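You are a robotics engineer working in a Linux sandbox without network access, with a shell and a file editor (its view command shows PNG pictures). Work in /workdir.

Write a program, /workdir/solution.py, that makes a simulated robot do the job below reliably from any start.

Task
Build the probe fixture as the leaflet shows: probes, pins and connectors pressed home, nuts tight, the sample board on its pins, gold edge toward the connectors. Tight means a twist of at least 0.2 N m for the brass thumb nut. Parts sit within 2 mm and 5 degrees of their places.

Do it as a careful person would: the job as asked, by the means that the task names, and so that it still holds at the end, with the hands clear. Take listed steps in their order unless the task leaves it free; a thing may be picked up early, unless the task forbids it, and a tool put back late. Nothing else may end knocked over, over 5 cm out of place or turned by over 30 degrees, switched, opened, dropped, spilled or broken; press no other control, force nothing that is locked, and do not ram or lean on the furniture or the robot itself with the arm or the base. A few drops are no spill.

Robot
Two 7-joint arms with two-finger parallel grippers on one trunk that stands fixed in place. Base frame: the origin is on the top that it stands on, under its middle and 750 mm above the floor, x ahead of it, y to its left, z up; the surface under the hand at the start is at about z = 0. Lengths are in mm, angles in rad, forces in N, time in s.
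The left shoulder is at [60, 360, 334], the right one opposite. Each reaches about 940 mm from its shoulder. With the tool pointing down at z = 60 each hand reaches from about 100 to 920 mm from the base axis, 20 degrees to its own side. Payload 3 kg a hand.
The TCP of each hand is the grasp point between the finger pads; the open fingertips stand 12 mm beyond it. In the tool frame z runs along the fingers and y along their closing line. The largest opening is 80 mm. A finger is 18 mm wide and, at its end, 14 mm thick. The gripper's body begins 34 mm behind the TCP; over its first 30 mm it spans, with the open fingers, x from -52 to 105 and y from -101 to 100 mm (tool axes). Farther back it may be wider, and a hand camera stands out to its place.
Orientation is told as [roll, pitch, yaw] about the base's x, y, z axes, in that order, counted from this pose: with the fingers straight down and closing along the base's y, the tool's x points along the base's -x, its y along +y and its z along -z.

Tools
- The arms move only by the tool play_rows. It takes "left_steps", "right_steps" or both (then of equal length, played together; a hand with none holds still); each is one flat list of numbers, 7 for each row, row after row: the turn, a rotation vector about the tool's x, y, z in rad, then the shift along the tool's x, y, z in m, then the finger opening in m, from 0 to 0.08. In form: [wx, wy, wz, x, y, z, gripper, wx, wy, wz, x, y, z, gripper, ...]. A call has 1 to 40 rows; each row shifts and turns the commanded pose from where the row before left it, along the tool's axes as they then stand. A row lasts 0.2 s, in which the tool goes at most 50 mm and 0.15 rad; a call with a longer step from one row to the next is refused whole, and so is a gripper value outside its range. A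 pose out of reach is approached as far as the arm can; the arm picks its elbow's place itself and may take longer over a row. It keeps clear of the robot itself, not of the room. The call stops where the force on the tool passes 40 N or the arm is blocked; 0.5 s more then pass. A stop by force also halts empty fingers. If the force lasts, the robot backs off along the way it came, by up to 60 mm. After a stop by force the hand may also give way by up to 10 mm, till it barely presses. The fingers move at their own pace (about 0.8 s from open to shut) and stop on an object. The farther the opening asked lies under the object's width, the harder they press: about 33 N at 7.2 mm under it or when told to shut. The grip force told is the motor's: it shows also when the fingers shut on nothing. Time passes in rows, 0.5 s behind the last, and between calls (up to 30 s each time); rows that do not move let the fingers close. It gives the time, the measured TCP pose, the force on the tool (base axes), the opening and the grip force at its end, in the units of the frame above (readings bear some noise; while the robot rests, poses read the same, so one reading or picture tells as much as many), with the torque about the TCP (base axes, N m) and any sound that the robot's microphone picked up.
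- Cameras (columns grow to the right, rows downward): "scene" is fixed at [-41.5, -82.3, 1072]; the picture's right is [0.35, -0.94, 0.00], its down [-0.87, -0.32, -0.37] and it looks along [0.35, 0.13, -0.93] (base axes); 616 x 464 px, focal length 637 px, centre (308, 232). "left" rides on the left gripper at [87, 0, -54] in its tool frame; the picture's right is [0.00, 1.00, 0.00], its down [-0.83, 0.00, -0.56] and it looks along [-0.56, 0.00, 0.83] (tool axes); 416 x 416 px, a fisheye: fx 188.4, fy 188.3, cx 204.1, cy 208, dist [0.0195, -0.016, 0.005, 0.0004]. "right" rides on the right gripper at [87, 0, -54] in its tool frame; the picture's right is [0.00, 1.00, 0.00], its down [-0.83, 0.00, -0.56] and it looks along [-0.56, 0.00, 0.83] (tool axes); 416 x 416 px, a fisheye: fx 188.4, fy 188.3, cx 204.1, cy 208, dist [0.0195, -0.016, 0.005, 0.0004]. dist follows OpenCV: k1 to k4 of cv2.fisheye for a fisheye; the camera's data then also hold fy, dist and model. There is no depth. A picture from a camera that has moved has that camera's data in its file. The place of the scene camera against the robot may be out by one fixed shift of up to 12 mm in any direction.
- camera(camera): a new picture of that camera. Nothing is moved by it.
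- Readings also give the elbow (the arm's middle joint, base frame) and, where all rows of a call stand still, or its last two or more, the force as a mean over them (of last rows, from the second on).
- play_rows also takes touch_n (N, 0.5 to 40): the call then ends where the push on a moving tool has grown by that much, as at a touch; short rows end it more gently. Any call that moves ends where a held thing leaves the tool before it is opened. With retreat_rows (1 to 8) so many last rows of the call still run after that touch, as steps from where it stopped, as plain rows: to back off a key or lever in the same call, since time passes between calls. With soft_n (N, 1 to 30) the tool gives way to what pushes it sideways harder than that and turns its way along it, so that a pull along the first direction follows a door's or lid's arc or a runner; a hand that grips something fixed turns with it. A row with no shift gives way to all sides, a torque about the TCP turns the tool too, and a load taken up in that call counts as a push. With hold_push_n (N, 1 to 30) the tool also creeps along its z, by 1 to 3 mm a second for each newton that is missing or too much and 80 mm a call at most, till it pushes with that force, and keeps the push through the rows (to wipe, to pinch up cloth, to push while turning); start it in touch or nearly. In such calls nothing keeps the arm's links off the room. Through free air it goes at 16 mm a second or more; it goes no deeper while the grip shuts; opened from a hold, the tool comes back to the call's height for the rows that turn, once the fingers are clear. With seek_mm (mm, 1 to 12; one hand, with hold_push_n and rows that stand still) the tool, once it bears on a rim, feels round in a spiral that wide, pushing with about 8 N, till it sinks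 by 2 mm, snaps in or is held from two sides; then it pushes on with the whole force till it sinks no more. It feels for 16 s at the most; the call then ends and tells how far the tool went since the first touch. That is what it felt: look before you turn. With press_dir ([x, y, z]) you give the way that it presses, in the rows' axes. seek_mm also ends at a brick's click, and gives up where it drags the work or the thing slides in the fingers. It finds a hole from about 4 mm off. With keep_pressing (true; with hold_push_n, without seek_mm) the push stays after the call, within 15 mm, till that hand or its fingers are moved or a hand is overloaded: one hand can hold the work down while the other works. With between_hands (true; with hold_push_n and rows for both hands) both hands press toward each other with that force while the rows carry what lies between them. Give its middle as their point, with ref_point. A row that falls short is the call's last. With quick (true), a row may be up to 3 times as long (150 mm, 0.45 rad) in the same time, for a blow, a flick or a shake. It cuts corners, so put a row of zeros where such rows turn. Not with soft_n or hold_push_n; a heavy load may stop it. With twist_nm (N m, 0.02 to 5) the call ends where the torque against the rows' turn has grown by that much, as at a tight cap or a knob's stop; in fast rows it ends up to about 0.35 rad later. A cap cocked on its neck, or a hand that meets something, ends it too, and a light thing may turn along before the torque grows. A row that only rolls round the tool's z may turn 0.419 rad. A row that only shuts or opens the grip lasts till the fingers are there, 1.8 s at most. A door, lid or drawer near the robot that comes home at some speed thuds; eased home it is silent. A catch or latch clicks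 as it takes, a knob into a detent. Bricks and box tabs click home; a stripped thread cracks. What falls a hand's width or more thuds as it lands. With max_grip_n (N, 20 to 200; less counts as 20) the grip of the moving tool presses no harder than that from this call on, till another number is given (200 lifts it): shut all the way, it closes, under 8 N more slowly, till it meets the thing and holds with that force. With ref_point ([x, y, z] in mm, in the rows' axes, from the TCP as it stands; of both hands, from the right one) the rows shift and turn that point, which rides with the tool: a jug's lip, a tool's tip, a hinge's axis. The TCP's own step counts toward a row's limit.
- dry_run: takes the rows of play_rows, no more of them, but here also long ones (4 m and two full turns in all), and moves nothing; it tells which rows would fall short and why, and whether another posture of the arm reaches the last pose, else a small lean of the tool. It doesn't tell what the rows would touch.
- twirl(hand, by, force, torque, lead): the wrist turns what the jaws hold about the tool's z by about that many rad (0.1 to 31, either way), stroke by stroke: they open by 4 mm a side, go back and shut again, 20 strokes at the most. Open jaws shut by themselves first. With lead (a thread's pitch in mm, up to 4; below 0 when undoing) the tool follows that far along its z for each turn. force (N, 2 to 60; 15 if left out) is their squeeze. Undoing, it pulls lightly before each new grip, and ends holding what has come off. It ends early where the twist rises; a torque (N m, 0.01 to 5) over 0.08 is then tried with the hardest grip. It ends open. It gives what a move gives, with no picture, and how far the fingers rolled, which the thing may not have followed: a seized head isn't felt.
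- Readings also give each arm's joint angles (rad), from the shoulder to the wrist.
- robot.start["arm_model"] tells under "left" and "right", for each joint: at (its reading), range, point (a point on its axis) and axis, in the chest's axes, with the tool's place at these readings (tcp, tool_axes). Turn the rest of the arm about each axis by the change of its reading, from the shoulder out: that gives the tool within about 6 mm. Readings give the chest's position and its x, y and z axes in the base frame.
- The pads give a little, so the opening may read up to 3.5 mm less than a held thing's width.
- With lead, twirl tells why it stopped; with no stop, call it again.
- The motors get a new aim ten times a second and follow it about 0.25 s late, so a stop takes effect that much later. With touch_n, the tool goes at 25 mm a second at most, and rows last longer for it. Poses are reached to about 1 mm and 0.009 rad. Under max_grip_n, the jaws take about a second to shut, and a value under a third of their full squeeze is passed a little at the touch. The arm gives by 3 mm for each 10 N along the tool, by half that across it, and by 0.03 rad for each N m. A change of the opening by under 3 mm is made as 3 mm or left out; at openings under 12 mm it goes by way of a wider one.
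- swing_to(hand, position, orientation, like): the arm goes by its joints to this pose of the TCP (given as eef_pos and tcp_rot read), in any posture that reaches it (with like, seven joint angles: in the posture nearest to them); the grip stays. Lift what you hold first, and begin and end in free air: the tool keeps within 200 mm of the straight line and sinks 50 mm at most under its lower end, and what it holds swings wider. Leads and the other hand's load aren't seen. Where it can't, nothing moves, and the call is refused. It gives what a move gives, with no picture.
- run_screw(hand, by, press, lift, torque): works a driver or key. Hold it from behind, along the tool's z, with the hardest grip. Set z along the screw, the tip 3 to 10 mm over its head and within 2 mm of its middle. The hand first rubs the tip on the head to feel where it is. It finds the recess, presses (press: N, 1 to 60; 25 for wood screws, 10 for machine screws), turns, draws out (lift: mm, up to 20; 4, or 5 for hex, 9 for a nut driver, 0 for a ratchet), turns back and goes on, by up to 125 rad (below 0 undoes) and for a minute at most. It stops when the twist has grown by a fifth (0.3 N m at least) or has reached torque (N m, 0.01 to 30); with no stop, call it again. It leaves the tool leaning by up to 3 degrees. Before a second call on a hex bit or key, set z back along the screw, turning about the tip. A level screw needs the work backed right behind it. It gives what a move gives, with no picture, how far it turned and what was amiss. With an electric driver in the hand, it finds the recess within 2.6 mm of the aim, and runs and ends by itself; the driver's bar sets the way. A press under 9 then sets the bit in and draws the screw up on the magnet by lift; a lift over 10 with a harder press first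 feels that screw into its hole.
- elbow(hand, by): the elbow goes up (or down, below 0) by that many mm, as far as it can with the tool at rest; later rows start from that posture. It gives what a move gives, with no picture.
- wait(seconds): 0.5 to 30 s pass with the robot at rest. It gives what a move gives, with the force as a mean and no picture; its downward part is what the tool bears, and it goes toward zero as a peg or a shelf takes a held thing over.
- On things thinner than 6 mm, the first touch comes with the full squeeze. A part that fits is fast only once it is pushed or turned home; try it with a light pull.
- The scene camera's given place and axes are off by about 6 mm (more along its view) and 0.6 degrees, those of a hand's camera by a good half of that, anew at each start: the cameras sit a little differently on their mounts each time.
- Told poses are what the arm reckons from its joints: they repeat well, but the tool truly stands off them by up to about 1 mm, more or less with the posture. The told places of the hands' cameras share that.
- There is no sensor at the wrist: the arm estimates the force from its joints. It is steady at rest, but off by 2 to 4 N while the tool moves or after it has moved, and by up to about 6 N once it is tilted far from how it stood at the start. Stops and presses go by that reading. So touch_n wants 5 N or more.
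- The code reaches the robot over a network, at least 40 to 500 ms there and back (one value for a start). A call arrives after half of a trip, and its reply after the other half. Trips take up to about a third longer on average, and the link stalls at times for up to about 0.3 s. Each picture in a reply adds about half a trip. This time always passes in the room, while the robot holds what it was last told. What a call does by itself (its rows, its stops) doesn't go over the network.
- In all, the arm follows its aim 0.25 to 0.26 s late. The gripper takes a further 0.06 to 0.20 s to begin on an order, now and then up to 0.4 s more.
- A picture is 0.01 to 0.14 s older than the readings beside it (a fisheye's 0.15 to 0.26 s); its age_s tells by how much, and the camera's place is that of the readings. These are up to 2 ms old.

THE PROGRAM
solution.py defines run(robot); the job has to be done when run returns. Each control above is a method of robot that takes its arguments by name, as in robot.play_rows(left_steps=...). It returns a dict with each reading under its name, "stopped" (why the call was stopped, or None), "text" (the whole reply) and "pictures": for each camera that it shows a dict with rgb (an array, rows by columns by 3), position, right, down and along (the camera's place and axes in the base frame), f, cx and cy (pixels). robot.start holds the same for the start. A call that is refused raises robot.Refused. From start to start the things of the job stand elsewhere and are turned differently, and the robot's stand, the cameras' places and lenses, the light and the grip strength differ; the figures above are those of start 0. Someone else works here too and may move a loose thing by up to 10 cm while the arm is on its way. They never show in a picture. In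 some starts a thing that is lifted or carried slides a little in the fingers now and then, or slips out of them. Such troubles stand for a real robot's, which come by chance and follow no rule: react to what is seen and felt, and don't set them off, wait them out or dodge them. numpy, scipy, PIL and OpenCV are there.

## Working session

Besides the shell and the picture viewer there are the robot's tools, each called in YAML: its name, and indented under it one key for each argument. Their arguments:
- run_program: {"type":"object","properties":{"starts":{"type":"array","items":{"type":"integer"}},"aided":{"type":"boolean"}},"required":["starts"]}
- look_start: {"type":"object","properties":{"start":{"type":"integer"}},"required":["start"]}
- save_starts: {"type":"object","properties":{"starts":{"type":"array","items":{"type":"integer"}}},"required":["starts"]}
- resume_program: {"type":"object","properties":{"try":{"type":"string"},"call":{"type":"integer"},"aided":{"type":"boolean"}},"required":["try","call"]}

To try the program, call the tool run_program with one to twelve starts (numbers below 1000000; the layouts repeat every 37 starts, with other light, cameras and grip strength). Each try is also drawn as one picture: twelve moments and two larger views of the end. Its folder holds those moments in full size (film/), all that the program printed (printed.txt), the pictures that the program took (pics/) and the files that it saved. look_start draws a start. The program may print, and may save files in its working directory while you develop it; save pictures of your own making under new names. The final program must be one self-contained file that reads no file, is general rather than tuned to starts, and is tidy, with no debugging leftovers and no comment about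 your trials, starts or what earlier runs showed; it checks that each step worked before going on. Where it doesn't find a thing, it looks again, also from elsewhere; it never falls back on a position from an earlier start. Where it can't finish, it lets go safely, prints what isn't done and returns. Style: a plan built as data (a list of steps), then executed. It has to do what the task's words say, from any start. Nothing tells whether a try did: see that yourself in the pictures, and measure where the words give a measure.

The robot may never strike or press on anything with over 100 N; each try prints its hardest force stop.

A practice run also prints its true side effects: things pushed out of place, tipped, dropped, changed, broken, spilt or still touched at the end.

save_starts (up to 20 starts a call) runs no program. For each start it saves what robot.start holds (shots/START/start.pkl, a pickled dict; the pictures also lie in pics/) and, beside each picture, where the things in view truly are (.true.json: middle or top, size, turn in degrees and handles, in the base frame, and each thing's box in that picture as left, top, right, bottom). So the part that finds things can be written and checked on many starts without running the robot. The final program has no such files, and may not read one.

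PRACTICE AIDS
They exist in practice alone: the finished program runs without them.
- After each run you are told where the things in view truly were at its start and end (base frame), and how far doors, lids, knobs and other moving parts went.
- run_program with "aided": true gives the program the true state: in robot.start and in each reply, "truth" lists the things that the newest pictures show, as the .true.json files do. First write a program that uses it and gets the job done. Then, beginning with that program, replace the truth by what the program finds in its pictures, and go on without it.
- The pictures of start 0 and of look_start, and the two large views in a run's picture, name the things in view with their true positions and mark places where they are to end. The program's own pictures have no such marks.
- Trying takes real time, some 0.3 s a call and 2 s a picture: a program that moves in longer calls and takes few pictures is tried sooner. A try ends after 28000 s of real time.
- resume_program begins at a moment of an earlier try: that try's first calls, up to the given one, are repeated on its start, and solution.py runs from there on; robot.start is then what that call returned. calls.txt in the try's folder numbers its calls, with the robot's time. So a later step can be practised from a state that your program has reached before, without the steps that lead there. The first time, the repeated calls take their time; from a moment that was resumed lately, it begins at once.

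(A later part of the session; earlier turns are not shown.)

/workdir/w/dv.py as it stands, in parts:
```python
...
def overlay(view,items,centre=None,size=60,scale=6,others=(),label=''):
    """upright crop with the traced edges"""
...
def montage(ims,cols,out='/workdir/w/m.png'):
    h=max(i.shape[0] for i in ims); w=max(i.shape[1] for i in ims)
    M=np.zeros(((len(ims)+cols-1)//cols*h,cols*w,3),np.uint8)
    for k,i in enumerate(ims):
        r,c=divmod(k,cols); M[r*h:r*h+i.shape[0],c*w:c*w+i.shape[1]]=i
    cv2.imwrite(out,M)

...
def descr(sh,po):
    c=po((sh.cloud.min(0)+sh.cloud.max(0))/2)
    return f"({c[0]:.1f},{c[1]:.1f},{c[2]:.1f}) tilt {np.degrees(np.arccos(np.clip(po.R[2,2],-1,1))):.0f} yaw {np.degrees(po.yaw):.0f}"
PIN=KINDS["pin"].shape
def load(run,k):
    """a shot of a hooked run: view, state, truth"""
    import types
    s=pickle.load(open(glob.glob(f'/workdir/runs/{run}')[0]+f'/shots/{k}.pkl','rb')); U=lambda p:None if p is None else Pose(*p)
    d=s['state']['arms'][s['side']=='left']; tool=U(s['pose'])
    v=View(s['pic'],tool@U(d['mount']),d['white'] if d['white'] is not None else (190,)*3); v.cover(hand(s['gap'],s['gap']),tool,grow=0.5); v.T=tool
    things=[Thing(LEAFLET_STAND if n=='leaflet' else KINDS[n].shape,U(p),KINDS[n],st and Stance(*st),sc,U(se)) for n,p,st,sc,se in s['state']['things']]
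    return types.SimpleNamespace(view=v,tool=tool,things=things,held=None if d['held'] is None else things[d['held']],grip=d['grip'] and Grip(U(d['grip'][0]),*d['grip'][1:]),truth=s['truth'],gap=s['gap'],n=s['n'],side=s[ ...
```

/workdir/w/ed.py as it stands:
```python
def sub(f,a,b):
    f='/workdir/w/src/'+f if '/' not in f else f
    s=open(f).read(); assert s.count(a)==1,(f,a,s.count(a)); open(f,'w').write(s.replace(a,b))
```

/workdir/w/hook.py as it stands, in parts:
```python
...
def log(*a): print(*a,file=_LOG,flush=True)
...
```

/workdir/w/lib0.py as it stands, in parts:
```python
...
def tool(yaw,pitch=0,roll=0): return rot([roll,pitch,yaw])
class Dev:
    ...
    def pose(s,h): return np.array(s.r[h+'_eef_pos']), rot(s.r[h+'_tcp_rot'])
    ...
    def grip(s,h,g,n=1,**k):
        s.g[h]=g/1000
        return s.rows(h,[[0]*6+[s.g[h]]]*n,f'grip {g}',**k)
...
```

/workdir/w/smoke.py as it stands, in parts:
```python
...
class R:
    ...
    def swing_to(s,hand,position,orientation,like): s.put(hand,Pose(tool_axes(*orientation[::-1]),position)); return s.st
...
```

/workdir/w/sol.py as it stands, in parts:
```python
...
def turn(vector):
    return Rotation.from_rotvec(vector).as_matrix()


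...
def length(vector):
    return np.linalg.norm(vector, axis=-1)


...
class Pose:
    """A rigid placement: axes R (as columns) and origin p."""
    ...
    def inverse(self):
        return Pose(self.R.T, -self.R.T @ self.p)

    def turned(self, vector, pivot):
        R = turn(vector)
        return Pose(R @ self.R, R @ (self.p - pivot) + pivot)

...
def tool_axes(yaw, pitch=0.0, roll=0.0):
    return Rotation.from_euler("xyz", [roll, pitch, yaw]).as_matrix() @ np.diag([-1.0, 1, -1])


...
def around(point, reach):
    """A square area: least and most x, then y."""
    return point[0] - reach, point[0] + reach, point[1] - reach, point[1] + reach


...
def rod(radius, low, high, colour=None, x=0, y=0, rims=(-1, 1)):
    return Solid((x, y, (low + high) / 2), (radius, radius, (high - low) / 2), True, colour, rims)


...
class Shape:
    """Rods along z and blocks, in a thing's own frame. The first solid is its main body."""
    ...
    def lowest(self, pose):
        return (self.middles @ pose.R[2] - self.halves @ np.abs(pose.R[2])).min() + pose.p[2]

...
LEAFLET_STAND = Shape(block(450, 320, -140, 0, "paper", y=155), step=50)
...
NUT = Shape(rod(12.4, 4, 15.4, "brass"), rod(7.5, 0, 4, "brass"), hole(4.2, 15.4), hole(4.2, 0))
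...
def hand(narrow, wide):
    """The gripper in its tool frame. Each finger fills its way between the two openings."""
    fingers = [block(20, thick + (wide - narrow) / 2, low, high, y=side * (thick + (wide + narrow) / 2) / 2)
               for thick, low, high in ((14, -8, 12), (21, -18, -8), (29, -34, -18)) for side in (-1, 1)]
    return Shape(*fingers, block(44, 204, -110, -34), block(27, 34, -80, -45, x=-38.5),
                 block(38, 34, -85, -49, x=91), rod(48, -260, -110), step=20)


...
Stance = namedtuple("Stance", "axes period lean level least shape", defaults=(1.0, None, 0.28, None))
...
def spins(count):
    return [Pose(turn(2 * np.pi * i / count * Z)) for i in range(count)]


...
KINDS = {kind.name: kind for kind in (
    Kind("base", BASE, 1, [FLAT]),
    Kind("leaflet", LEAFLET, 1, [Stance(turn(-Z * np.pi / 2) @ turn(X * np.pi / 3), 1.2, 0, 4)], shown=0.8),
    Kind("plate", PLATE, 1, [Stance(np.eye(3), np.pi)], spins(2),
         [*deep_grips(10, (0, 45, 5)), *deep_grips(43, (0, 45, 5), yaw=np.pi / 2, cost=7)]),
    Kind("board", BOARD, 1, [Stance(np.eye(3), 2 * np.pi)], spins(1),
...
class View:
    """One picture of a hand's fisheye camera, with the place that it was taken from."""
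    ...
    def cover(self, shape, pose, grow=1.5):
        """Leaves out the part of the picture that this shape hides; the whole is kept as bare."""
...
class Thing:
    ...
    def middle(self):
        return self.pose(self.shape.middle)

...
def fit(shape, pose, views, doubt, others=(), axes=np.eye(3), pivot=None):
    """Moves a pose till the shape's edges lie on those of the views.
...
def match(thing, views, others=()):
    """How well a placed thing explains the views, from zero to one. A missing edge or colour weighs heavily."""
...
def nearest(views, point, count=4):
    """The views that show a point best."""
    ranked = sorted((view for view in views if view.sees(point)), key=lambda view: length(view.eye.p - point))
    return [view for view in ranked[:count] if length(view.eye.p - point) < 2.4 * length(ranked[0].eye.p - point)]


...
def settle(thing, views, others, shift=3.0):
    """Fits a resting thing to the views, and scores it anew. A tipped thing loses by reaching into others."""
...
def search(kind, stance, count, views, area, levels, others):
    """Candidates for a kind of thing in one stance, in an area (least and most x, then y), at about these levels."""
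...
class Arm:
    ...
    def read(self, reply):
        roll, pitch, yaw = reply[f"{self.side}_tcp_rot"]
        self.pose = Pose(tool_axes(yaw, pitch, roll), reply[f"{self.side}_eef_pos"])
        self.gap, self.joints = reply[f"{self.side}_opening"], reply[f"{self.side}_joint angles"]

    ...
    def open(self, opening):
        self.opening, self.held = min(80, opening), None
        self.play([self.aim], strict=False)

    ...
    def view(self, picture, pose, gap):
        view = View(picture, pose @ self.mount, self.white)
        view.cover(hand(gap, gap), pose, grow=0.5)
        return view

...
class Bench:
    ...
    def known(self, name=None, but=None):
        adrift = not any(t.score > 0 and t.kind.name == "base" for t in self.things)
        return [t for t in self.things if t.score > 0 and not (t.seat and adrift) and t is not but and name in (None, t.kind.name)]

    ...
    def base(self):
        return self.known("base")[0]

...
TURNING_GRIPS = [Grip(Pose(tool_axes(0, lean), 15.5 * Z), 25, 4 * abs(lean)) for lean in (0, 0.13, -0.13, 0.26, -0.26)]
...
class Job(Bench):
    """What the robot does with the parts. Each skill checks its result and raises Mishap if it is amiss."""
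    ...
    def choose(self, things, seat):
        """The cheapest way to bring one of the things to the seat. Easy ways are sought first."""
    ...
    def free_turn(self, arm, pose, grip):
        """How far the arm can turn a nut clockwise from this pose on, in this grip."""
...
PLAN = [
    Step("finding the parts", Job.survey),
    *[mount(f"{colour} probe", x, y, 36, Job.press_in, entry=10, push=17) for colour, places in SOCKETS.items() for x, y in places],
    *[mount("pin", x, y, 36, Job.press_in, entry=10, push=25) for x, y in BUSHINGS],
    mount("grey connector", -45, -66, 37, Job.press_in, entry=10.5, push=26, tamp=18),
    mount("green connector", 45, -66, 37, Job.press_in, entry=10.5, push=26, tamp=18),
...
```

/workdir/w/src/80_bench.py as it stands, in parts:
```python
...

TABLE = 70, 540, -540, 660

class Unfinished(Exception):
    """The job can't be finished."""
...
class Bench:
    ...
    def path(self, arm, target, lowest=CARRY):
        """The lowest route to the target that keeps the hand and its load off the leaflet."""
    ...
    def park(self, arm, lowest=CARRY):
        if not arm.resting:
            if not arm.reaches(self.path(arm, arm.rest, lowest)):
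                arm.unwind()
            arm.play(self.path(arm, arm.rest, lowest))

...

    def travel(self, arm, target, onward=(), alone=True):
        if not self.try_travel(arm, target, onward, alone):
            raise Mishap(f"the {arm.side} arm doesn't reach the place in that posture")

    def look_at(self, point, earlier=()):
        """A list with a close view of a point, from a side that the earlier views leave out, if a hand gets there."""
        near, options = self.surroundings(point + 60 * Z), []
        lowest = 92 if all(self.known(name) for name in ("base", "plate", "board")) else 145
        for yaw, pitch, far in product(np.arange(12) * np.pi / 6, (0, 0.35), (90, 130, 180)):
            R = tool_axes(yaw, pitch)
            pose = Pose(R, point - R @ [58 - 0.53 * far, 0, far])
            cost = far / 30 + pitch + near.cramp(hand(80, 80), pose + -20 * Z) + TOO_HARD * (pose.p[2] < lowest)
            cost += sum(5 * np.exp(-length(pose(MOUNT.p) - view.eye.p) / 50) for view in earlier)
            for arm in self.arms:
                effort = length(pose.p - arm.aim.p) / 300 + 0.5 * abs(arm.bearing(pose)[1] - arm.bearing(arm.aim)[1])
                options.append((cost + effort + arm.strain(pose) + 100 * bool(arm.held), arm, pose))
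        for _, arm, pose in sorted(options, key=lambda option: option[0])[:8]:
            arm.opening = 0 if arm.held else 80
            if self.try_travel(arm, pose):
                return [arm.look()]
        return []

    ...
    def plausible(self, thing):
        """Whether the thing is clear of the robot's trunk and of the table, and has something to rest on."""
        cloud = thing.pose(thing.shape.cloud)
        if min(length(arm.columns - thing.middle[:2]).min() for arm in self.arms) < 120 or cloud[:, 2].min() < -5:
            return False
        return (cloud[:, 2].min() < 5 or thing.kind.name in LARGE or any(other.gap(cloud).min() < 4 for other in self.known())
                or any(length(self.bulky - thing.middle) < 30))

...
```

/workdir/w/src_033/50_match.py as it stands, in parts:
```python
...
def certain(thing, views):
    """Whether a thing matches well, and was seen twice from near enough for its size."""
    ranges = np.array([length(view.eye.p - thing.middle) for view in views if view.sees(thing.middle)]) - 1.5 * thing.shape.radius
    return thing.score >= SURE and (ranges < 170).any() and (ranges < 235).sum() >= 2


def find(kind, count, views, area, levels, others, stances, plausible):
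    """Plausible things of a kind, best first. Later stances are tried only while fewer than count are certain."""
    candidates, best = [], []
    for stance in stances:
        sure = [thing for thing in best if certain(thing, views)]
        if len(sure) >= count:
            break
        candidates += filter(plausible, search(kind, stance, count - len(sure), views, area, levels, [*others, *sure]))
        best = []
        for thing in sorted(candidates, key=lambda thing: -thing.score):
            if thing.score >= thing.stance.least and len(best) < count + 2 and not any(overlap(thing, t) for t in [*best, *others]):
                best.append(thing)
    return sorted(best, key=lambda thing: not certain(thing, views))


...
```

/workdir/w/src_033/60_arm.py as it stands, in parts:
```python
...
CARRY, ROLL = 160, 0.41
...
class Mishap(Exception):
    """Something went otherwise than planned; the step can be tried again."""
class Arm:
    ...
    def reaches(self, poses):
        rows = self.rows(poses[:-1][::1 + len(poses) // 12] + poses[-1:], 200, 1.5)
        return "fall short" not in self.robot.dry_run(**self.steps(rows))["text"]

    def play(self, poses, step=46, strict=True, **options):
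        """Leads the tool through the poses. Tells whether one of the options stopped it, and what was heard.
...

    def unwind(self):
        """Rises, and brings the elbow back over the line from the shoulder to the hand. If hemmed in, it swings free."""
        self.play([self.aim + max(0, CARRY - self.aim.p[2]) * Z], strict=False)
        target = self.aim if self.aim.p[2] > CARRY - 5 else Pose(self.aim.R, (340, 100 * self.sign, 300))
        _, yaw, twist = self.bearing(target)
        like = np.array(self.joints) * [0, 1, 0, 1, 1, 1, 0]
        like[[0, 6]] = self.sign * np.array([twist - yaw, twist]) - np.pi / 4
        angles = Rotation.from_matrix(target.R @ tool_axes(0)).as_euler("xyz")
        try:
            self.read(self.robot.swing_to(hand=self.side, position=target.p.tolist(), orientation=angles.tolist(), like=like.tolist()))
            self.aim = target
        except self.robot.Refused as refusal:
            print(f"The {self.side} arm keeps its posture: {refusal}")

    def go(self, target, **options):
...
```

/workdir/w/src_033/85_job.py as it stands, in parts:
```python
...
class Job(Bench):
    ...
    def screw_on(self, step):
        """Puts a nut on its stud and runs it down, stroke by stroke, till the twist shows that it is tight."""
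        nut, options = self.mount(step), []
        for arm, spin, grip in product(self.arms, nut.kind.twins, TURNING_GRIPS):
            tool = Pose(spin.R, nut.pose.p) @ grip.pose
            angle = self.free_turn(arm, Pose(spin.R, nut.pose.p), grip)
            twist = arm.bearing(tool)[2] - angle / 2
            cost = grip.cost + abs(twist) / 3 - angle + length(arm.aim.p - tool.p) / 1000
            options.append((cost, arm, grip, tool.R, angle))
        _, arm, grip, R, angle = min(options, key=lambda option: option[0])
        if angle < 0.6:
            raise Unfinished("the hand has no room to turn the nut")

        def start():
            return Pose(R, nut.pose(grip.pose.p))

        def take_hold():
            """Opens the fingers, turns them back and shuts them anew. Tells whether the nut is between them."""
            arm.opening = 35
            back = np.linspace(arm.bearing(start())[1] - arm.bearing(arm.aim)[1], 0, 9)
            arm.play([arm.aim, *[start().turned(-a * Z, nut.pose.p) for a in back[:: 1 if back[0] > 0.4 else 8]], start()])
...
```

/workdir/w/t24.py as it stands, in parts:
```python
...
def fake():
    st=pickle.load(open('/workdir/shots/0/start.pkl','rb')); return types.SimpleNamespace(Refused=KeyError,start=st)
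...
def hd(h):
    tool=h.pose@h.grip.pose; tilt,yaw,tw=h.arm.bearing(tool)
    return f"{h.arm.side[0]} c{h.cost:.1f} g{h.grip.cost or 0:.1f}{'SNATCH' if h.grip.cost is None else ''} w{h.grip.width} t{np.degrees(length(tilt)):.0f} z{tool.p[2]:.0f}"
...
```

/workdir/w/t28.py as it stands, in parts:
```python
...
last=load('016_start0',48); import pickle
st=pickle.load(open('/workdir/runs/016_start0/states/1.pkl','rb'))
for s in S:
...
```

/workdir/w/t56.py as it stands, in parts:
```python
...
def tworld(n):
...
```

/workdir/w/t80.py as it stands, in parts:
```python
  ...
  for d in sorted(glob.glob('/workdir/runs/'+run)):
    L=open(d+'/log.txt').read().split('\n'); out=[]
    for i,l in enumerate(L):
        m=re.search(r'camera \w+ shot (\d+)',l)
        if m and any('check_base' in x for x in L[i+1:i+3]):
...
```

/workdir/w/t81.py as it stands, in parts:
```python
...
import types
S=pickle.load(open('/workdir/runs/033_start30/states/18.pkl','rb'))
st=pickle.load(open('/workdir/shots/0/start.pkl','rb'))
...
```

```bash
cd /workdir/w; cat > t83.py <<'EOF'
from dv import *
K=KINDS['nut']; ims=[]
def both(run,ks,c,show=True):
    S=[load(run,k) for k in ks]; V=[s.view for s in S]; others=[t for t in S[-1].things if t.score>0 and length(t.middle-c)>12]
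    out=[]
    for st in (K.stances[0],K.stances[-1]):
        T=search(K,st,1,V,around(c,20),(4,37),others); t=max(T,key=lambda t:t.score); out.append((round(t.score,2),round(NUT.lowest(t.pose),1)))
        if show: ims.append(overlay(V[0],[(NUT,t.pose)],t.middle,28,5,others,f'{ks[0]} {t.score:.2f}'))
    print(run,ks,out)
both('033_start31',(96,97),np.array([303,-179,12.]))
both('033_start31',(105,106),np.array([141,62,8.]))
both('033_start30',(99,100),np.array([363,-152,15.]))
for k in (99,100,101):
    s=load('033_start31',k); th=s.held; fingers=[Thing(hand(26,26),s.tool)]; base=s.tool@s.grip.pose.inverse(); r=[]
    for po in (base,base.turned(np.pi*s.tool.R[:,1],base(NUT.middle))):
        best=max(((match(replace(th,pose=p),[s.view.bare],fingers),p) for p in [fit(NUT,po+dz*Z,[s.view.bare],[0,0,0,.2,.3,1.3],fingers,s.tool.R,s.tool.p) for dz in(-3,0,3)]),key=lambda a:a[0])
        r.append(round(best[0],2))
        if k==99: ims.append(overlay(s.view.bare,[(NUT,best[1])],s.tool.p-8*Z,40,3.5,fingers,f'{k} {best[0]:.2f}'))
    print(k,r)
montage(ims,4)
EOF
python3 t83.py | sed 's/np.float64//g'
```

```text
033_start31 (96, 97) [((0.6), (3.6)), ((0.5), (6.4))]
033_start31 (105, 106) [((0.59), (-2.0)), ((0.54), (0.5))]
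033_start30 (99, 100) [((0.69), (7.4)), ((0.11), (21.1))]
99 [(0.3), (0.24)]
100 [(0.22), (0.21)]
101 [(0.23), (0.21)]
```

View /workdir/w/m.png

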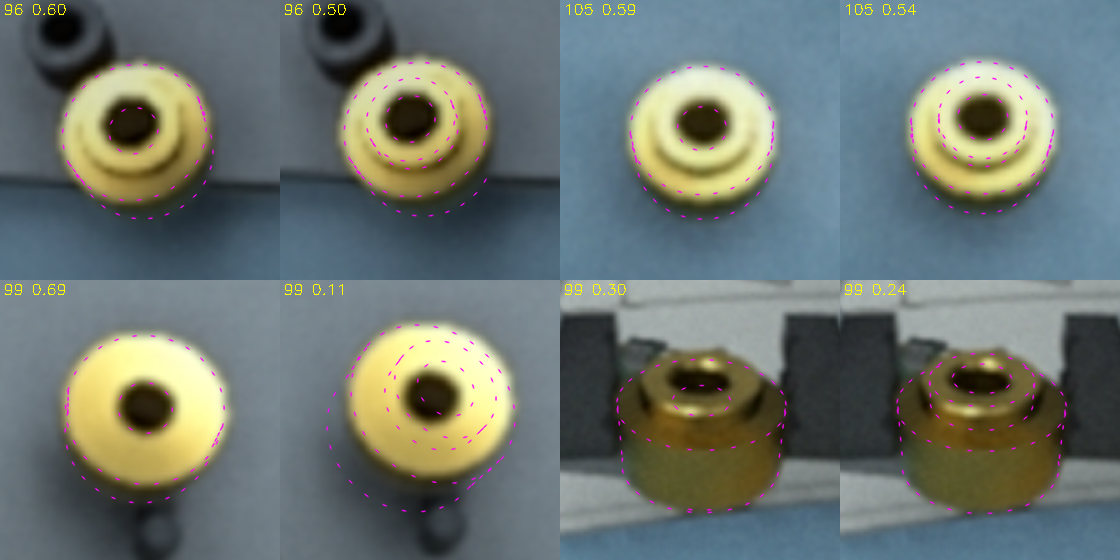

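```bash
cd /workdir/w; cat > t84.py <<'EOF'
from dv import *
import re
from multiprocessing import Pool
K=KINDS['nut']
def one(d):
    run=d.split('/')[-1]; out=[]; recent=[]; cache={}
    for l in open(d+'/log.txt'):
        m=re.search(r'camera \w+ shot (\d+)',l)
        if m: recent.append(int(m[1]))
        if l.startswith(('== STEP','DO hunt')) : recent=[]
        m=re.match(r'NOTE nut (\S+) \((.*?)\) t(\S+)',l)
        if m and float(m[3])<20 and recent:
            c=np.array(eval(m[2]))
            for k in recent:
                if k not in cache: cache[k]=load(run,k)
            last=cache[recent[-1]]
            if recent[0]==0:
                st=pickle.load(open(d+'/states/1.pkl','rb'))
                V=[]
                for k in recent:
                    s=cache[k]; a=st['arms'][s.side=='left']; v=View(s.pic,s.tool@Pose(*a['mount']),a['white']); v.cover(hand(s.gap,s.gap),s.tool,grow=.5); V.append(v)
                others=[Thing(KINDS[n].shape,Pose(*p)) for n,p,*_ in st['things'] if n!='leaflet']
            else: V=[cache[k].view for k in recent]; others=[t for t in last.things if t.score>0]
            others=[t for t in others if length(t.middle-c)>12]; V=nearest(V,c)
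            if not V: continue
            up=settle(Thing(NUT,Pose(p=c-7.7*Z),K,K.stances[0]),V,others)
            fl=settle(replace(up,pose=up.pose.turned(np.pi*Y,up.middle)+2*Z),V,others)
            out.append((run,recent[0],round(up.score,2),round(fl.score,2),round(fl.score/max(up.score,.01),2),round(up.pose.p[2],1),round(NUT.lowest(fl.pose),1),len(V)))
    return out
R=sum(Pool(4).map(one,sorted(glob.glob('/workdir/runs/03[123]*')+glob.glob('/workdir/runs/027*'))),[])
R.sort(key=lambda r:-r[4]); print(len(R))
for r in R[:25]: print(*r)
print(np.percentile([r[4] for r in R],[5,25,50,75,90]))
print(sorted(r[5] for r in R))
EOF
nproc; time OMP_NUM_THREADS=1 python3 t84.py | sed 's/np.float64//g; s/[()]//g'
```

```text
2
Still running in the background as job /tmp/bash_jobs.1000/1b796725bcaa (pid 12053).
```

```bash
ps aux --sort=-%cpu | head -8 | cut -c1-150; free -m
```

```text
USER       PID %CPU %MEM    VSZ   RSS TTY      STAT START   TIME COMMAND
root        53  1.1  0.0      0     0 ?        S    Dec23  11:10 [kswapd0]
root     12074  0.6  0.0      0     0 ?        I    13:22   0:03 [kdamond.0]
root         1  0.5  0.3  68392 15640 ?        S<Ll Dec23   5:22 /process_api --firecracker-init --addr 0.0.0.0:2024 --max-ws-buffer-size 32768 --bloc
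               total        used        free      shared  buff/cache   available
Mem:            3984        3376         682          13          99         608
Swap:              0           0           0
```

```bash
kill -- -$(cat /tmp/bash_jobs.1000/1b796725bcaa/pid); cd /workdir/w; python3 - <<'EOF'
t=open('t84.py').read()
t=t.replace("R=sum(Pool(4).map(one,sorted(glob.glob('/workdir/runs/03[123]*')+glob.glob('/workdir/runs/027*'))),[])","R=sum(map(one,sorted(glob.glob('/workdir/runs/03[23]*'))),[])")
t=t.replace("""                V=[]
                for k in recent:""","""                V=[]
                for k in sorted(recent,key=lambda k:length(cache[k].tool.p-c))[:6]:""")
t=t.replace("if k not in cache: cache[k]=load(run,k)","if k not in cache: cache[k]=load(run,k,recent[0]>0)")
open('t84.py','w').write(t)
t=open('dv.py').read()
t=t.replace("def load(run,k):","def load(run,k,cover=True):").replace("(190,)*3); v.cover(hand(s['gap'],s['gap']),tool,grow=0.5); v.T=tool","(190,)*3); cover and v.cover(hand(s['gap'],s['gap']),tool,grow=0.5); v.T=tool")
open('dv.py','w').write(t)
EOF
time OMP_NUM_THREADS=1 timeout 200 python3 t84.py | sed 's/np.float64//g; s/[()]//g'
```

```text
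72
033_start31 105 0.59 0.51 0.87 -1.9 1.4 2
033_start31 96 0.6 0.49 0.81 3.9 7.2 2
033_start29 0 0.63 0.37 0.58 7.1 11.3 4
032_start15 0 0.63 0.36 0.57 7.3 11.4 4
032_start21 0 0.59 0.34 0.57 7.6 12.3 4
032_start22 0 0.52 0.29 0.57 7.3 11.7 4
032_start22 0 0.53 0.3 0.56 7.3 11.5 4
033_start33 0 0.61 0.34 0.56 7.6 11.7 4
032_start22 0 0.44 0.24 0.55 6.6 11.3 4
032_start25 0 0.65 0.36 0.55 7.6 11.7 4
032_start27 0 0.57 0.31 0.55 6.8 10.8 4
033_start30 0 0.63 0.35 0.55 7.5 11.5 4
033_start31 0 0.63 0.35 0.55 8.5 12.6 4
033_start32 0 0.61 0.34 0.55 8.0 11.9 4
033_start35 0 0.66 0.36 0.55 7.4 11.4 4
032_start18 0 0.62 0.34 0.54 6.2 10.3 4
032_start19 0 0.64 0.35 0.54 8.4 12.4 4
032_start19 0 0.63 0.34 0.54 8.4 12.6 4
032_start22 0 0.61 0.33 0.54 7.0 11.0 4
033_start28 0 0.55 0.3 0.54 2.1 5.7 4
033_start28 93 0.65 0.35 0.54 7.1 11.5 2
033_start30 0 0.63 0.34 0.54 7.7 11.7 4
033_start30 0 0.64 0.34 0.54 7.7 11.7 4
032_start15 0 0.62 0.33 0.53 7.3 11.4 4
032_start15 0 0.6 0.31 0.53 7.4 11.5 4
[0.47  0.51  0.52  0.54  0.559]
[-1.9, 0.8, 2.1, 3.9, 6.2, 6.5, 6.5, 6.6, 6.6, 6.8, 6.8, 6.8, 6.8, 6.8, 7.0, 7.0, 7.0, 7.1, 7.1, 7.1, 7.1, 7.1, 7.2, 7.2, 7.2, 7.3, 7.3, 7.3, 7.3, 7.3, 7.3, 7.4, 7.4, 7.4, 7.5, 7.5, 7.5, 7.5, 7.5, 7.6, 7.6, 7.6, 7.6, 7.6, 7.6, 7.6, 7.7, 7.7, 7.7, 7.8, 7.8, 7.9, 7.9, 7.9, 7.9, 8.0, 8.0, 8.0, 8.1, 8.1, 8.2, 8.2, 8.3, 8.4, 8.4, 8.4, 8.4, 8.5, 8.5, 8.6, 8.7, 8.7]
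real	0m31.922s
user	0m29.601s
sys	0m1.985s
```

```bash
cd /workdir/w; cat > e.py <<'EOF'
from ed import sub
sub('50_match.py', '''def find(kind, count,''', '''def either_way_up(thing, views, others):
    """A nut on its head has the outline of an upright one: it is taken as such if that matches nearly as well."""
    if thing.shape is not NUT or thing.pose.R[2, 2] < 0.9:
        return thing
    over = settle(replace(thing, pose=thing.pose.turned(np.pi * Y, thing.middle)), nearest(views, thing.middle), others)
    return replace(over, score=thing.score) if over.score > 0.7 * thing.score else thing


def find(kind, count,''')
sub('50_match.py', '''    return sorted(best, key=lambda thing: not certain(thing, views))''',
'''    return sorted((either_way_up(thing, views, others) for thing in best), key=lambda thing: not certain(thing, views))''')
sub('80_bench.py', "TABLE = 70, 540, -540, 660", "TABLE = 30, 540, -540, 660")
sub('80_bench.py', "        if min(length(arm.columns - thing.middle[:2]).min() for arm in self.arms) < 120 or cloud[:, 2].min() < -5:",
 "        if any(any(length(arm.columns - thing.middle[:2]) < (120, 75)) for arm in self.arms) or cloud[:, 2].min() < -5:")
sub('80_bench.py', '''            if not arm.reaches(self.path(arm, arm.rest, lowest)):
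                arm.unwind()
''', '''            for on_the_spot in (True, False):
                if arm.reaches(self.path(arm, arm.rest, lowest)):
                    break
                arm.unwind(on_the_spot)
''')
sub('60_arm.py', '''    def unwind(self):
        """Rises, and brings the elbow back over the line from the shoulder to the hand. If hemmed in, it swings free."""
        self.play([self.aim + max(0, CARRY - self.aim.p[2]) * Z], strict=False)
        target = self.aim if self.aim.p[2] > CARRY - 5 else Pose(self.aim.R, (340, 100 * self.sign, 300))
''', '''    def unwind(self, on_the_spot=True):
        """Rises, since a swing dips, and swings the elbow back over the line from the shoulder to the hand.

        If it can't rise or is not to stay on the spot, it swings out into free air.
        """
        height = CARRY + 60 * np.clip(abs(self.joints[2]) - 0.6, 0, 1.5)
        self.play([self.aim + max(0, height - self.aim.p[2]) * Z], strict=False)
        target = self.aim if on_the_spot and self.aim.p[2] > CARRY - 5 else Pose(tool_axes(0), (340, 100 * self.sign, 300))
''')
sub('60_arm.py', '''            self.read(self.robot.swing_to(hand=self.side, position=target.p.tolist(), orientation=angles.tolist(), like=like.tolist()))
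            self.aim = target
        except self.robot.Refused as refusal:
            print(f"The {self.side} arm keeps its posture: {refusal}")
''', '''            reply = self.robot.swing_to(hand=self.side, position=target.p.tolist(), orientation=angles.tolist(), like=like.tolist())
        except self.robot.Refused:
            return
        self.read(reply)
        self.aim = self.pose if reply["stopped"] or length(self.pose.p - target.p) > 3 else target
''')
sub('85_job.py', '''            options.append((cost, arm, grip, tool.R, angle))
        _, arm, grip, R, angle = min(options, key=lambda option: option[0])
        if angle < 0.6:
            raise Unfinished("the hand has no room to turn the nut")
''', '''            options += [(cost, arm, grip, tool.R, angle)] * (angle > 0.3)
        if not options:
            self.forget_failures()
            raise Mishap("the hand finds no room to turn the nut")
        _, arm, grip, R, angle = min(options, key=lambda option: option[0])
''')
sub('85_job.py', '''        for arm in self.arms:
            arm.shunned.clear()
        things[0].score = 0
''', '''        self.forget_failures()
        things[0].score = 0
''')
sub('80_bench.py', '''    def travel(self, arm, target, onward=(), alone=True):''', '''    def forget_failures(self):
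        for arm in self.arms:
            arm.shunned.clear()

    def travel(self, arm, target, onward=(), alone=True):''')
EOF
python3 e.py && python3 build.py && cat t56.py | head -60; grep -h swing_to /workdir/runs/03[123]*/log.txt | grep -c . ; grep -h "swing_to.*STOP" /workdir/runs/0*/log.txt | cut -c1-60,230-400
```

```text
"""planner on truth worlds"""
from t24 import *
import json
def tworld(n):
    T={}
    for f in glob.glob(f'/workdir/shots/{n}/pics/*.true.json'):
        for t in json.load(open(f))['things']: T[(t['name'],tuple(t['centre']))]=t
    job=Job(fake()); job.bulky=np.zeros((0,3)); other=[]
    for t in T.values():
        nm=NAMES.get(t['name'],t['name'])
        if nm not in KINDS: other.append((nm,t['centre'],t['size'])); continue
        k=KINDS[nm]; R=turn(np.radians(t['yaw'])*Z)@turn(np.radians(t['tilt'])*(Y if k.round else X)); c=(k.shape.cloud.min(0)+k.shape.cloud.max(0))/2
        po=Pose(R,np.array(t['centre'])-R@c)
        if t['tilt']<3: po.p[2]=t['foot_top_z'][0]
        job.things.append(Thing(k.shape,po,k,None,0.6))
    return job,other
if __name__=='__main__':
  for n in map(int,sys.argv[1:]):
    job,other=tworld(n); out=[]; t00=time.process_time()
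    if not job.known('base'): print(n,'no base'); continue
    for step in PLAN[1:]:
        loose=[t for t in job.known(step.part) if not t.seat]
        if not loose: out.append('?'); continue
        t0=time.process_time(); seat=job.base.pose@step.seat
        try: way=job.choose(loose,seat)
        except Mishap: print('  ',step.part,'NONE',descr(loose[0].shape,loose[0].pose)); out.append('NONE'); continue
        dt=time.process_time()-t0
        out.append(f"{way.pick.arm.side[0]}{way.cost:.0f}{'H' if way.tool else '' if way.place else 'R'}")
        if way.cost>12 or (step.part=='plate' and way.cost>5): print('  ',step.part,f'{way.cost:.1f} {dt:.1f}s',descr(way.thing.shape,way.thing.pose),'|',hd(way.pick),'|',hd(way.place) if way.place else 'RELAY')
        way.thing.seat=step.seat; job.move_base(job.base.pose)
    print(n,' '.join(out),f'{time.process_time()-t00:.0f}s',flush=True)
331
  #659 1246s l swing_to {'hand': 'left', 'position': [345.4,47435767962]} (375.7,252.7,113.6) (-0.42,-0.28,2.72) F (-1,-1,-0) Mz-0.15 o34.7 g0 q7 -2.52 q3 1.52 STOP stopped (left hand): the force on the tool passed its limit 
```

```bash
cd /workdir/w; cat > t85.py <<'EOF'
from t56 import *
def restore(run,k):
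    S=pickle.load(open(f'/workdir/runs/{run}/states/{k}.pkl','rb')); job=Job(fake()); U=lambda p:None if p is None else Pose(*p)
    job.things=[Thing(LEAFLET_STAND if n=='leaflet' else KINDS[n].shape,U(p),KINDS[n],s and Stance(*s),sc,U(se)) for n,p,s,sc,se in S['things']]; job.bulky=S['bulky']
    return job
if __name__=='__main__':
  job=restore('033_start31',19); nut=[t for t in job.known('nut') if not t.seat][0]; seat=job.base.pose@PLAN[19].seat
  F=turn(np.pi*Y)
  for po in (Pose(F,(303,-179,22.4)),Pose(F,(141,62,15.4)),Pose(F,(430,-100,22.4)),Pose(p=(55,74,0)),Pose(p=(60,0,0)),Pose(p=(40,-150,0)),Pose(F,(55,74,15.4)),Pose(turn(np.pi/2*Y),(200,-180,12.4))):
    nut.pose=po; nut.score=.6; t0=time.process_time()
    try:
        way=job.choose([nut],seat); print(descr(NUT,po),f'{way.cost:.1f} {time.process_time()-t0:.1f}s','|',hd(way.pick),'|',hd(way.place) if way.place else 'RELAY','H' if way.tool else '')
    except Mishap: print(descr(NUT,po),'NONE')
  ls=sorted(int(d.split('/')[-1]) for d in glob.glob('/workdir/shots/*') if d.split('/')[-1].isdigit()); print(ls)
  for n in ls:
    if n>36: continue
    job,_=tworld(n)
    if not job.known('base'): print(n,'no base'); continue
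    out=[]
    for step in PLAN[16:20]:
        p=(job.base.pose@step.seat).p+8*Z
        out.append(max(job.free_turn(arm,Pose(s.R,p),g) for arm in job.arms for g in TURNING_GRIPS for s in spins(12)))
    if min(out)<3: print(n,np.round(out,1),job.base.pose.p.round())
EOF
time OMP_NUM_THREADS=1 timeout 500 python3 t85.py
```

```text
(303.0,-179.0,14.7) tilt 180 yaw 180 11.6 24.3s | l c0.6 g1.9 w25 t0 z23 | r c0.9 g0.0 w25 t0 z85 H
(141.0,62.0,7.7) tilt 180 yaw 180 10.3 18.7s | r c0.3 g1.0 w25 t0 z13 | l c0.8 g0.0 w25 t0 z85 H
(430.0,-100.0,14.7) tilt 180 yaw 180 11.7 30.9s | r c0.8 g1.9 w25 t0 z23 | l c0.8 g0.0 w25 t0 z85 H
(55.0,74.0,7.7) tilt 0 yaw 0 1.7 0.1s | r c0.8 g0.0 w25 t0 z16 | r c0.9 g0.0 w25 t0 z85 
(60.0,0.0,7.7) tilt 0 yaw 0 3.3 1.4s | l c0.6 g1.7 w25 t15 z19 | l c1.0 g1.7 w25 t15 z88 
(40.0,-150.0,7.7) tilt 0 yaw 0 2.7 0.7s | l c1.9 g0.0 w25 t0 z16 | l c0.8 g0.0 w25 t0 z85 
(55.0,74.0,7.7) tilt 180 yaw 180 11.0 19.6s | r c1.0 g1.0 w25 t0 z13 | l c0.8 g0.0 w25 t0 z85 H
(207.7,-180.0,12.4) tilt 90 yaw 0 14.6 4.2s | l c5.6 g3.0 w25 t15 z19 | r c0.3 g0.9 w25 t0 z89 H
[0, 1, 2, 3, 4, 5, 6, 7, 8, 9, 10, 11, 12, 13, 14, 15, 16, 17, 18, 19, 20, 21, 22, 23, 24, 25, 26, 27, 28, 29, 30, 31, 32, 33, 34, 35, 36, 37, 38, 39]
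4 [3. 3. 2. 3.] [264. 196.   0.]
5 [3. 3. 2. 3.] [250. 174.   0.]
6 [3. 3. 2. 3.] [300. 184.   0.]
10 [3. 3. 3. 2.] [282. 215.   0.]
13 [3. 1. 3. 3.] [234. 163.   0.]
16 [3. 3. 2. 3.] [271. 163.   0.]
17 [3. 1. 3. 3.] [235. 163.   0.]
21 [3. 2. 3. 3.] [221.  30.   0.]
23 [3. 3. 3. 3.] [233.  69.   0.]
26 [2. 3. 3. 3.] [ 260. -151.    0.]
27 [3. 3. 3. 2.] [324. 184.   0.]
30 [3. 2. 2. 3.] [224. 168.   0.]
34 [3. 3. 2. 3.] [270. 196.   0.]
real	2m6.002s
user	2m5.767s
sys	0m0.191s
```

```bash
cd /workdir/w; cat > t86.py <<'EOF'
from dv import *
import re
SW=(0,0.1,-0.1,0.2,-0.2)
def cases(pats):
  for pat in pats:
    for d in sorted(glob.glob('/workdir/runs/'+pat)):
      k=None; step=0
      for l in open(d+'/log.txt'):
        m=re.match(r'== STEP (\d+)',l)
        if m: step=int(m[1])
        m=re.search(r'camera \w+ shot (\d+)',l)
        if m: k=int(m[1])
        m=re.match(r'HOLD \((.*?)\) t(\S+) y\S+ TRUE \((.*?)\) t(\d+) ',l)
        if m and 1<=step<=8: yield d.split('/')[-1],k,step,np.array(eval(m[1])),float(m[2]),np.array(eval(m[3])),int(m[4])
if __name__=='__main__':
  C=list(cases(['02[5-9]*','03*'])); print(len(C))
  odd=[c for c in C if c[4]<3 and (c[6]>=3 or abs(c[3][2]-c[5][2])>1.8) and length(c[3]-c[5])<15]
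  for c in odd: print(c[0],c[1],c[2],(c[3]-c[5]).round(1),c[6])
  E=np.array([c[3]-c[5] for c in C if c[4]<3 and c[6]<3 and length(c[3]-c[5])<15]); print(E.mean(0),E.std(0))
EOF
OMP_NUM_THREADS=1 python3 t86.py
```

```text
726
026_start10 35 3 [-0.2 -0.8  0.2] 3
026_start6 26 3 [-0.2 -0.4  2. ] 1
026_start6 27 3 [-0.4 -0.8  0.9] 4
026_start8 45 8 [-0.5  0.9 -1.9] 1
027_start23 36 4 [-1.4  0.9  0.5] 6
027_start40 51 7 [ 1.5 -0.2 -2. ] 0
027_start40 52 7 [ 1.9 -0.3 -2.2] 0
031_start38 42 6 [-1.8  1.2  0.7] 4
031_start41 27 2 [ 0.1 -0.1  0.9] 3
032_start18 25 2 [0.8 0.8 2. ] 0
032_start18 26 2 [0.8 0.8 2.2] 0
032_start25 23 2 [0.6 0.5 1.9] 0
032_start27 43 6 [ 0.   0.8 -2.7] 3
033_start28 21 1 [-0.1 -0.2 -1.1] 7
033_start28 22 1 [-0.4  0.6 -3.6] 1
033_start29 19 1 [-0.3  0.9  0.1] 5
033_start29 23 2 [ 0.5 -1.3  2.8] 0
033_start29 24 2 [ 0.3 -2.2  1.5] 11
033_start29 25 2 [ 1.9 -4.   0.9] 43
033_start34 21 2 [ 0.7 -1.1  2.1] 0
033_start34 22 2 [ 0.5 -0.9  2.8] 0
033_start34 33 5 [ 0.1 -1.6  2.2] 0
033_start34 34 5 [ 0.5 -1.1  2. ] 0
033_start35 20 1 [ 0.3 -0.1  2. ] 0
033_start35 31 4 [ 0.3 -1.2  2.7] 0
033_start35 32 4 [ 0.4 -0.3  2.3] 0
[-0.05800562  0.14494382  0.01685393] [0.59835257 0.55783716 0.70626983]
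```

```bash
cd /workdir/w; cat > t87.py <<'EOF'
from t86 import *
C=[c for c in cases(['03[23]*']) if c[2]<=6 and c[4]<3 and c[6]<2 and length(c[3]-c[5])<15][::4]
D=[]
for c in C:
    s=load(c[0],c[1],False); po=s.tool@s.grip.pose.inverse()
    if abs(po((0,0,22.6))[2]-c[5][2])>1.2 or abs(s.tool.R[2,2])<.95: continue
    D.append((s.view,po,s.tool,s.held.kind,[Thing(hand(s.grip.width+1,s.grip.width+1),s.tool)]))
print(len(D))
def ev(r,lo,hi,rt,zt,rp):
    sh={k:Shape(rod(r,lo,hi,k.split()[0]),rod(rt,zt,lo),rod(rp,hi,44)) for k in('red probe','blue probe')}
    S=[];dz=[]
    for v,po,tool,kind,f in D:
        p=fit(sh[kind.name],po,[v],[0,0,0,.2,.3,.3],f,tool.R,tool.p); S.append(match(Thing(sh[kind.name],p,kind),[v],f)); dz.append(tool.R.T@(p.p-po.p))
    return np.mean(S),np.mean(dz,0)
x=np.array([5.4,10,24,1.5,1.2,1.4]); best,dz=ev(*x); print(x,best,dz)
for step in (0.4,0.25):
  for i in range(6):
    for sg in(-1,1):
        while True:
            y=x.copy(); y[i]+=sg*step*(0.5 if i in(3,5) else 1); s,dz=ev(*y)
            if s>best+.001: x,best=y,s; print(x.round(2).tolist(),round(best,3),dz.round(2).tolist(),flush=True)
            else: break
EOF
time OMP_NUM_THREADS=1 timeout 500 python3 t87.py
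```

```text
47
[ 5.4 10.  24.   1.5  1.2  1.4] 0.3280906115803728 [-0.04404407  0.00736801 -0.1048497 ]
[5.0, 10.0, 24.0, 1.5, 1.2, 1.4] 0.374 [-0.04, 0.01, -0.13]
[5.0, 10.4, 24.0, 1.5, 1.2, 1.4] 0.378 [-0.02, 0.0, -0.09]
[5.0, 10.4, 24.4, 1.5, 1.2, 1.4] 0.39 [-0.02, 0.0, -0.07]
[5.0, 10.4, 24.8, 1.5, 1.2, 1.4] 0.391 [-0.01, 0.0, -0.03]
[5.0, 10.4, 24.8, 1.5, 1.2, 1.6] 0.398 [-0.02, 0.02, -0.04]
real	0m22.432s
user	0m22.162s
sys	0m0.220s
```

```bash
cd /workdir/w; cat > t88.py <<'EOF'
from t86 import *
C=[c for c in cases(['02[67]*','03*']) if c[4]<3 and length(c[3]-c[5])<15]
odd=lambda c:c[6]>=3 or abs(c[3][2]-c[5][2])>1.8
C=[c for i,c in enumerate(C) if odd(c) or i%5==0]
NEW={k:Shape(rod(5,10.3,24.6,k.split()[0]),rod(1.5,1.2,10.3),rod(1.55,24.6,44)) for k in('red probe','blue probe')}
out=[]
for c in C:
    s=load(c[0],c[1],False); tool=s.tool; po=tool@s.grip.pose.inverse(); kind=s.held.kind; sh=NEW.get(kind.name,kind.shape)
    if po.R[2,2]<.95: continue
    f=[Thing(hand(s.grip.width+1,s.grip.width+1),tool)]; T={}
    for slide,swing in product((0,3,6,-3,-6),(0,0.1,-0.1,0.2,-0.2)):
        moved=bool(slide or swing); p=po.turned(swing*tool.R[:,1],tool.p+3*tool.R[:,2])+-slide*Z
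        p=fit(sh,p,[s.view],[0,0.03*bool(swing),0,.2,.3,.3+moved],f,tool.R,tool.p)
        T[slide,swing]=(match(Thing(sh,p,kind),[s.view],f),p((0,0,(sh.cloud[:,2].min()+sh.cloud[:,2].max())/2))-c[5],np.degrees(np.arccos(min(1,p.R[2,2]))))
    out.append((c,kind.name,T))
pickle.dump(out,open('t88.pkl','wb'))
EOF
time OMP_NUM_THREADS=1 timeout 550 python3 t88.py; cat > t89.py <<'EOF'
import pickle,numpy as np
out=pickle.load(open('t88.pkl','rb')); print(len(out))
for c,name,T in out:
    b0=T[0,0]; bs=max((v for k,v in T.items() if k[0] and not k[1]),key=lambda v:v[0]); bw=max((v for k,v in T.items() if k[1]),key=lambda v:v[0])
    odd=c[6]>=3 or abs(c[3][2]-c[5][2])>1.8
    if odd or bs[0]>b0[0]+.04 or bw[0]>max(b0[0],bs[0])+.03: print(c[0],c[1],name[:5],'T',c[6],f'| stay {b0[0]:.2f} dz {b0[1][2]:.1f} | slide {bs[0]:.2f} dz {bs[1][2]:.1f} | swing {bw[0]:.2f} dz {bw[1][2]:.1f} t{bw[2]:.0f}')
EOF
python3 t89.py
```

```text
167
026_start10 35 red p T 3 | stay 0.37 dz 0.4 | slide 0.24 dz 2.7 | swing 0.39 dz -1.4 t12
026_start12 39 blue  T 0 | stay 0.42 dz -0.1 | slide 0.33 dz -1.8 | swing 0.46 dz -0.7 t5
026_start12 48 pin T 0 | stay 0.44 dz 0.2 | slide 0.42 dz 2.0 | swing 0.47 dz 0.6 t4
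026_start2 25 red p T 0 | stay 0.37 dz 0.1 | slide 0.23 dz 2.4 | swing 0.41 dz -0.1 t5
026_start23 19 red p T 0 | stay 0.39 dz 0.4 | slide 0.28 dz 3.3 | swing 0.45 dz -0.1 t5
026_start23 48 pin T 1 | stay 0.45 dz 0.7 | slide 0.41 dz 3.0 | swing 0.48 dz 1.2 t3
026_start24 27 red p T 1 | stay 0.41 dz -0.3 | slide 0.29 dz 2.0 | swing 0.48 dz -0.5 t6
026_start24 41 blue  T 1 | stay 0.30 dz -0.3 | slide 0.40 dz -1.4 | swing 0.36 dz -2.2 t5
026_start24 50 pin T 0 | stay 0.43 dz -0.2 | slide 0.35 dz 1.5 | swing 0.50 dz -0.4 t5
026_start3 35 blue  T 1 | stay 0.31 dz 0.3 | slide 0.26 dz 3.2 | swing 0.36 dz 0.1 t6
026_start6 26 red p T 1 | stay 0.41 dz 1.7 | slide 0.34 dz -0.6 | swing 0.45 dz 1.3 t4
026_start6 27 red p T 4 | stay 0.42 dz 0.9 | slide 0.40 dz -0.3 | swing 0.48 dz 0.4 t6
026_start8 45 pin T 1 | stay 0.44 dz -0.8 | slide 0.32 dz -4.5 | swing 0.41 dz -0.2 t4
026_start9 26 red p T 0 | stay 0.39 dz 0.6 | slide 0.48 dz -0.8 | swing 0.45 dz -0.3 t4
027_start10 36 blue  T 0 | stay 0.35 dz 0.2 | slide 0.29 dz -1.7 | swing 0.41 dz -0.8 t6
027_start10 47 pin T 0 | stay 0.44 dz 1.1 | slide 0.49 dz -0.5 | swing 0.48 dz 0.5 t4
027_start2 50 pin T 0 | stay 0.38 dz 0.3 | slide 0.37 dz 2.6 | swing 0.43 dz 1.1 t4
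027_start23 36 blue  T 6 | stay 0.38 dz 0.4 | slide 0.31 dz -1.9 | swing 0.44 dz 0.3 t12
027_start23 47 pin T 1 | stay 0.49 dz 0.2 | slide 0.47 dz 1.8 | swing 0.53 dz 0.3 t3
027_start40 51 pin T 0 | stay 0.47 dz -1.0 | slide 0.51 dz -2.1 | swing 0.41 dz -1.0 t5
027_start40 52 pin T 0 | stay 0.43 dz -1.3 | slide 0.33 dz 1.4 | swing 0.45 dz -1.1 t5
031_start37 26 red p T 1 | stay 0.41 dz -0.7 | slide 0.30 dz 1.1 | swing 0.44 dz -1.2 t5
031_start37 63 pin T 0 | stay 0.50 dz 0.0 | slide 0.48 dz 2.0 | swing 0.54 dz 0.4 t4
031_start38 36 blue  T 1 | stay 0.47 dz -0.0 | slide 0.35 dz 1.5 | swing 0.52 dz -0.5 t5
031_start38 42 blue  T 4 | stay 0.16 dz -2.6 | slide 0.29 dz 0.3 | swing 0.27 dz 0.3 t5
031_start41 27 red p T 3 | stay 0.41 dz 0.7 | slide 0.28 dz -2.1 | swing 0.46 dz 0.6 t5
031_start48 29 blue  T 2 | stay 0.35 dz 0.9 | slide 0.26 dz -1.3 | swing 0.39 dz 0.8 t11
032_start15 37 blue  T 0 | stay 0.31 dz -0.0 | slide 0.27 dz 3.1 | swing 0.36 dz 0.5 t5
032_start16 19 red p T 2 | stay 0.37 dz -0.2 | slide 0.28 dz 3.5 | swing 0.45 dz -0.4 t6
032_start16 48 pin T 0 | stay 0.43 dz 0.2 | slide 0.39 dz 1.9 | swing 0.46 dz 0.4 t4
032_start18 25 red p T 0 | stay 0.36 dz -0.2 | slide 0.38 dz 1.4 | swing 0.45 dz 0.2 t5
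032_start18 26 red p T 0 | stay 0.40 dz 1.9 | slide 0.38 dz -0.2 | swing 0.49 dz 0.2 t5
032_start18 49 pin T 0 | stay 0.40 dz 0.4 | slide 0.40 dz 2.1 | swing 0.47 dz 0.9 t4
032_start19 55 pin T 0 | stay 0.41 dz 0.7 | slide 0.36 dz 3.3 | swing 0.48 dz 1.2 t4
032_start21 23 red p T 1 | stay 0.45 dz 0.1 | slide 0.30 dz -1.9 | swing 0.48 dz -0.3 t5
032_start25 23 red p T 0 | stay 0.43 dz 0.6 | slide 0.32 dz 2.1 | swing 0.41 dz 0.8 t4
032_start27 43 blue  T 3 | stay 0.28 dz -2.6 | slide 0.32 dz -0.3 | swing 0.40 dz -0.4 t6
032_start27 46 pin T 0 | stay 0.44 dz 0.0 | slide 0.44 dz 1.7 | swing 0.51 dz 0.3 t3
033_start28 21 red p T 7 | stay 0.22 dz -4.4 | slide 0.40 dz -1.3 | swing 0.49 dz -0.2 t7
033_start28 22 red p T 1 | stay 0.26 dz -3.7 | slide 0.39 dz -0.1 | swing 0.41 dz -0.9 t5
033_start28 41 blue  T 1 | stay 0.32 dz 1.4 | slide 0.38 dz 0.2 | swing 0.36 dz 0.6 t5
033_start29 18 red p T 1 | stay 0.44 dz 0.9 | slide 0.30 dz -2.3 | swing 0.52 dz 0.2 t5
033_start29 19 red p T 5 | stay 0.20 dz -5.5 | slide 0.41 dz -0.9 | swing 0.43 dz 0.5 t6
033_start29 23 red p T 0 | stay 0.33 dz 0.7 | slide 0.37 dz 2.0 | swing 0.36 dz -1.9 t11
033_start29 24 red p T 11 | stay 0.32 dz 1.3 | slide 0.26 dz -1.4 | swing 0.33 dz 1.6 t11
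033_start29 25 red p T 43 | stay 0.24 dz 0.9 | slide 0.24 dz 4.2 | swing 0.27 dz 1.4 t11
033_start29 50 blue  T 0 | stay 0.40 dz -0.4 | slide 0.23 dz -3.0 | swing 0.44 dz -0.9 t6
033_start30 54 pin T 1 | stay 0.37 dz 0.3 | slide 0.28 dz 2.8 | swing 0.40 dz 0.2 t5
033_start31 38 blue  T 0 | stay 0.41 dz 0.1 | slide 0.32 dz -1.4 | swing 0.47 dz -0.6 t5
033_start31 49 pin T 0 | stay 0.42 dz 0.8 | slide 0.31 dz -2.6 | swing 0.46 dz 1.2 t4
033_start32 46 pin T 0 | stay 0.41 dz 0.5 | slide 0.45 dz 2.4 | swing 0.52 dz 0.9 t4
033_start34 21 red p T 0 | stay 0.42 dz 0.7 | slide 0.36 dz 1.7 | swing 0.42 dz -0.9 t6
033_start34 22 red p T 0 | stay 0.35 dz 2.6 | slide 0.40 dz 1.7 | swing 0.37 dz 2.2 t4
033_start34 29 blue  T 1 | stay 0.38 dz 0.7 | slide 0.39 dz -0.5 | swing 0.45 dz -0.8 t6
033_start34 33 blue  T 0 | stay 0.35 dz 0.6 | slide 0.38 dz 1.6 | swing 0.35 dz 1.0 t5
033_start34 34 blue  T 0 | stay 0.36 dz 1.8 | slide 0.39 dz 0.9 | swing 0.37 dz 1.1 t5
033_start34 47 pin T 0 | stay 0.43 dz 1.3 | slide 0.44 dz 0.5 | swing 0.50 dz 1.5 t5
033_start35 20 red p T 0 | stay 0.42 dz 0.3 | slide 0.40 dz 1.3 | swing 0.36 dz 0.8 t5
033_start35 31 blue  T 0 | stay 0.33 dz 0.9 | slide 0.33 dz 2.2 | swing 0.31 dz 1.2 t6
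033_start35 32 blue  T 0 | stay 0.35 dz 2.2 | slide 0.41 dz 1.1 | swing 0.40 dz 1.2 t5
real	0m30.910s
user	0m30.222s
sys	0m0.510s
```

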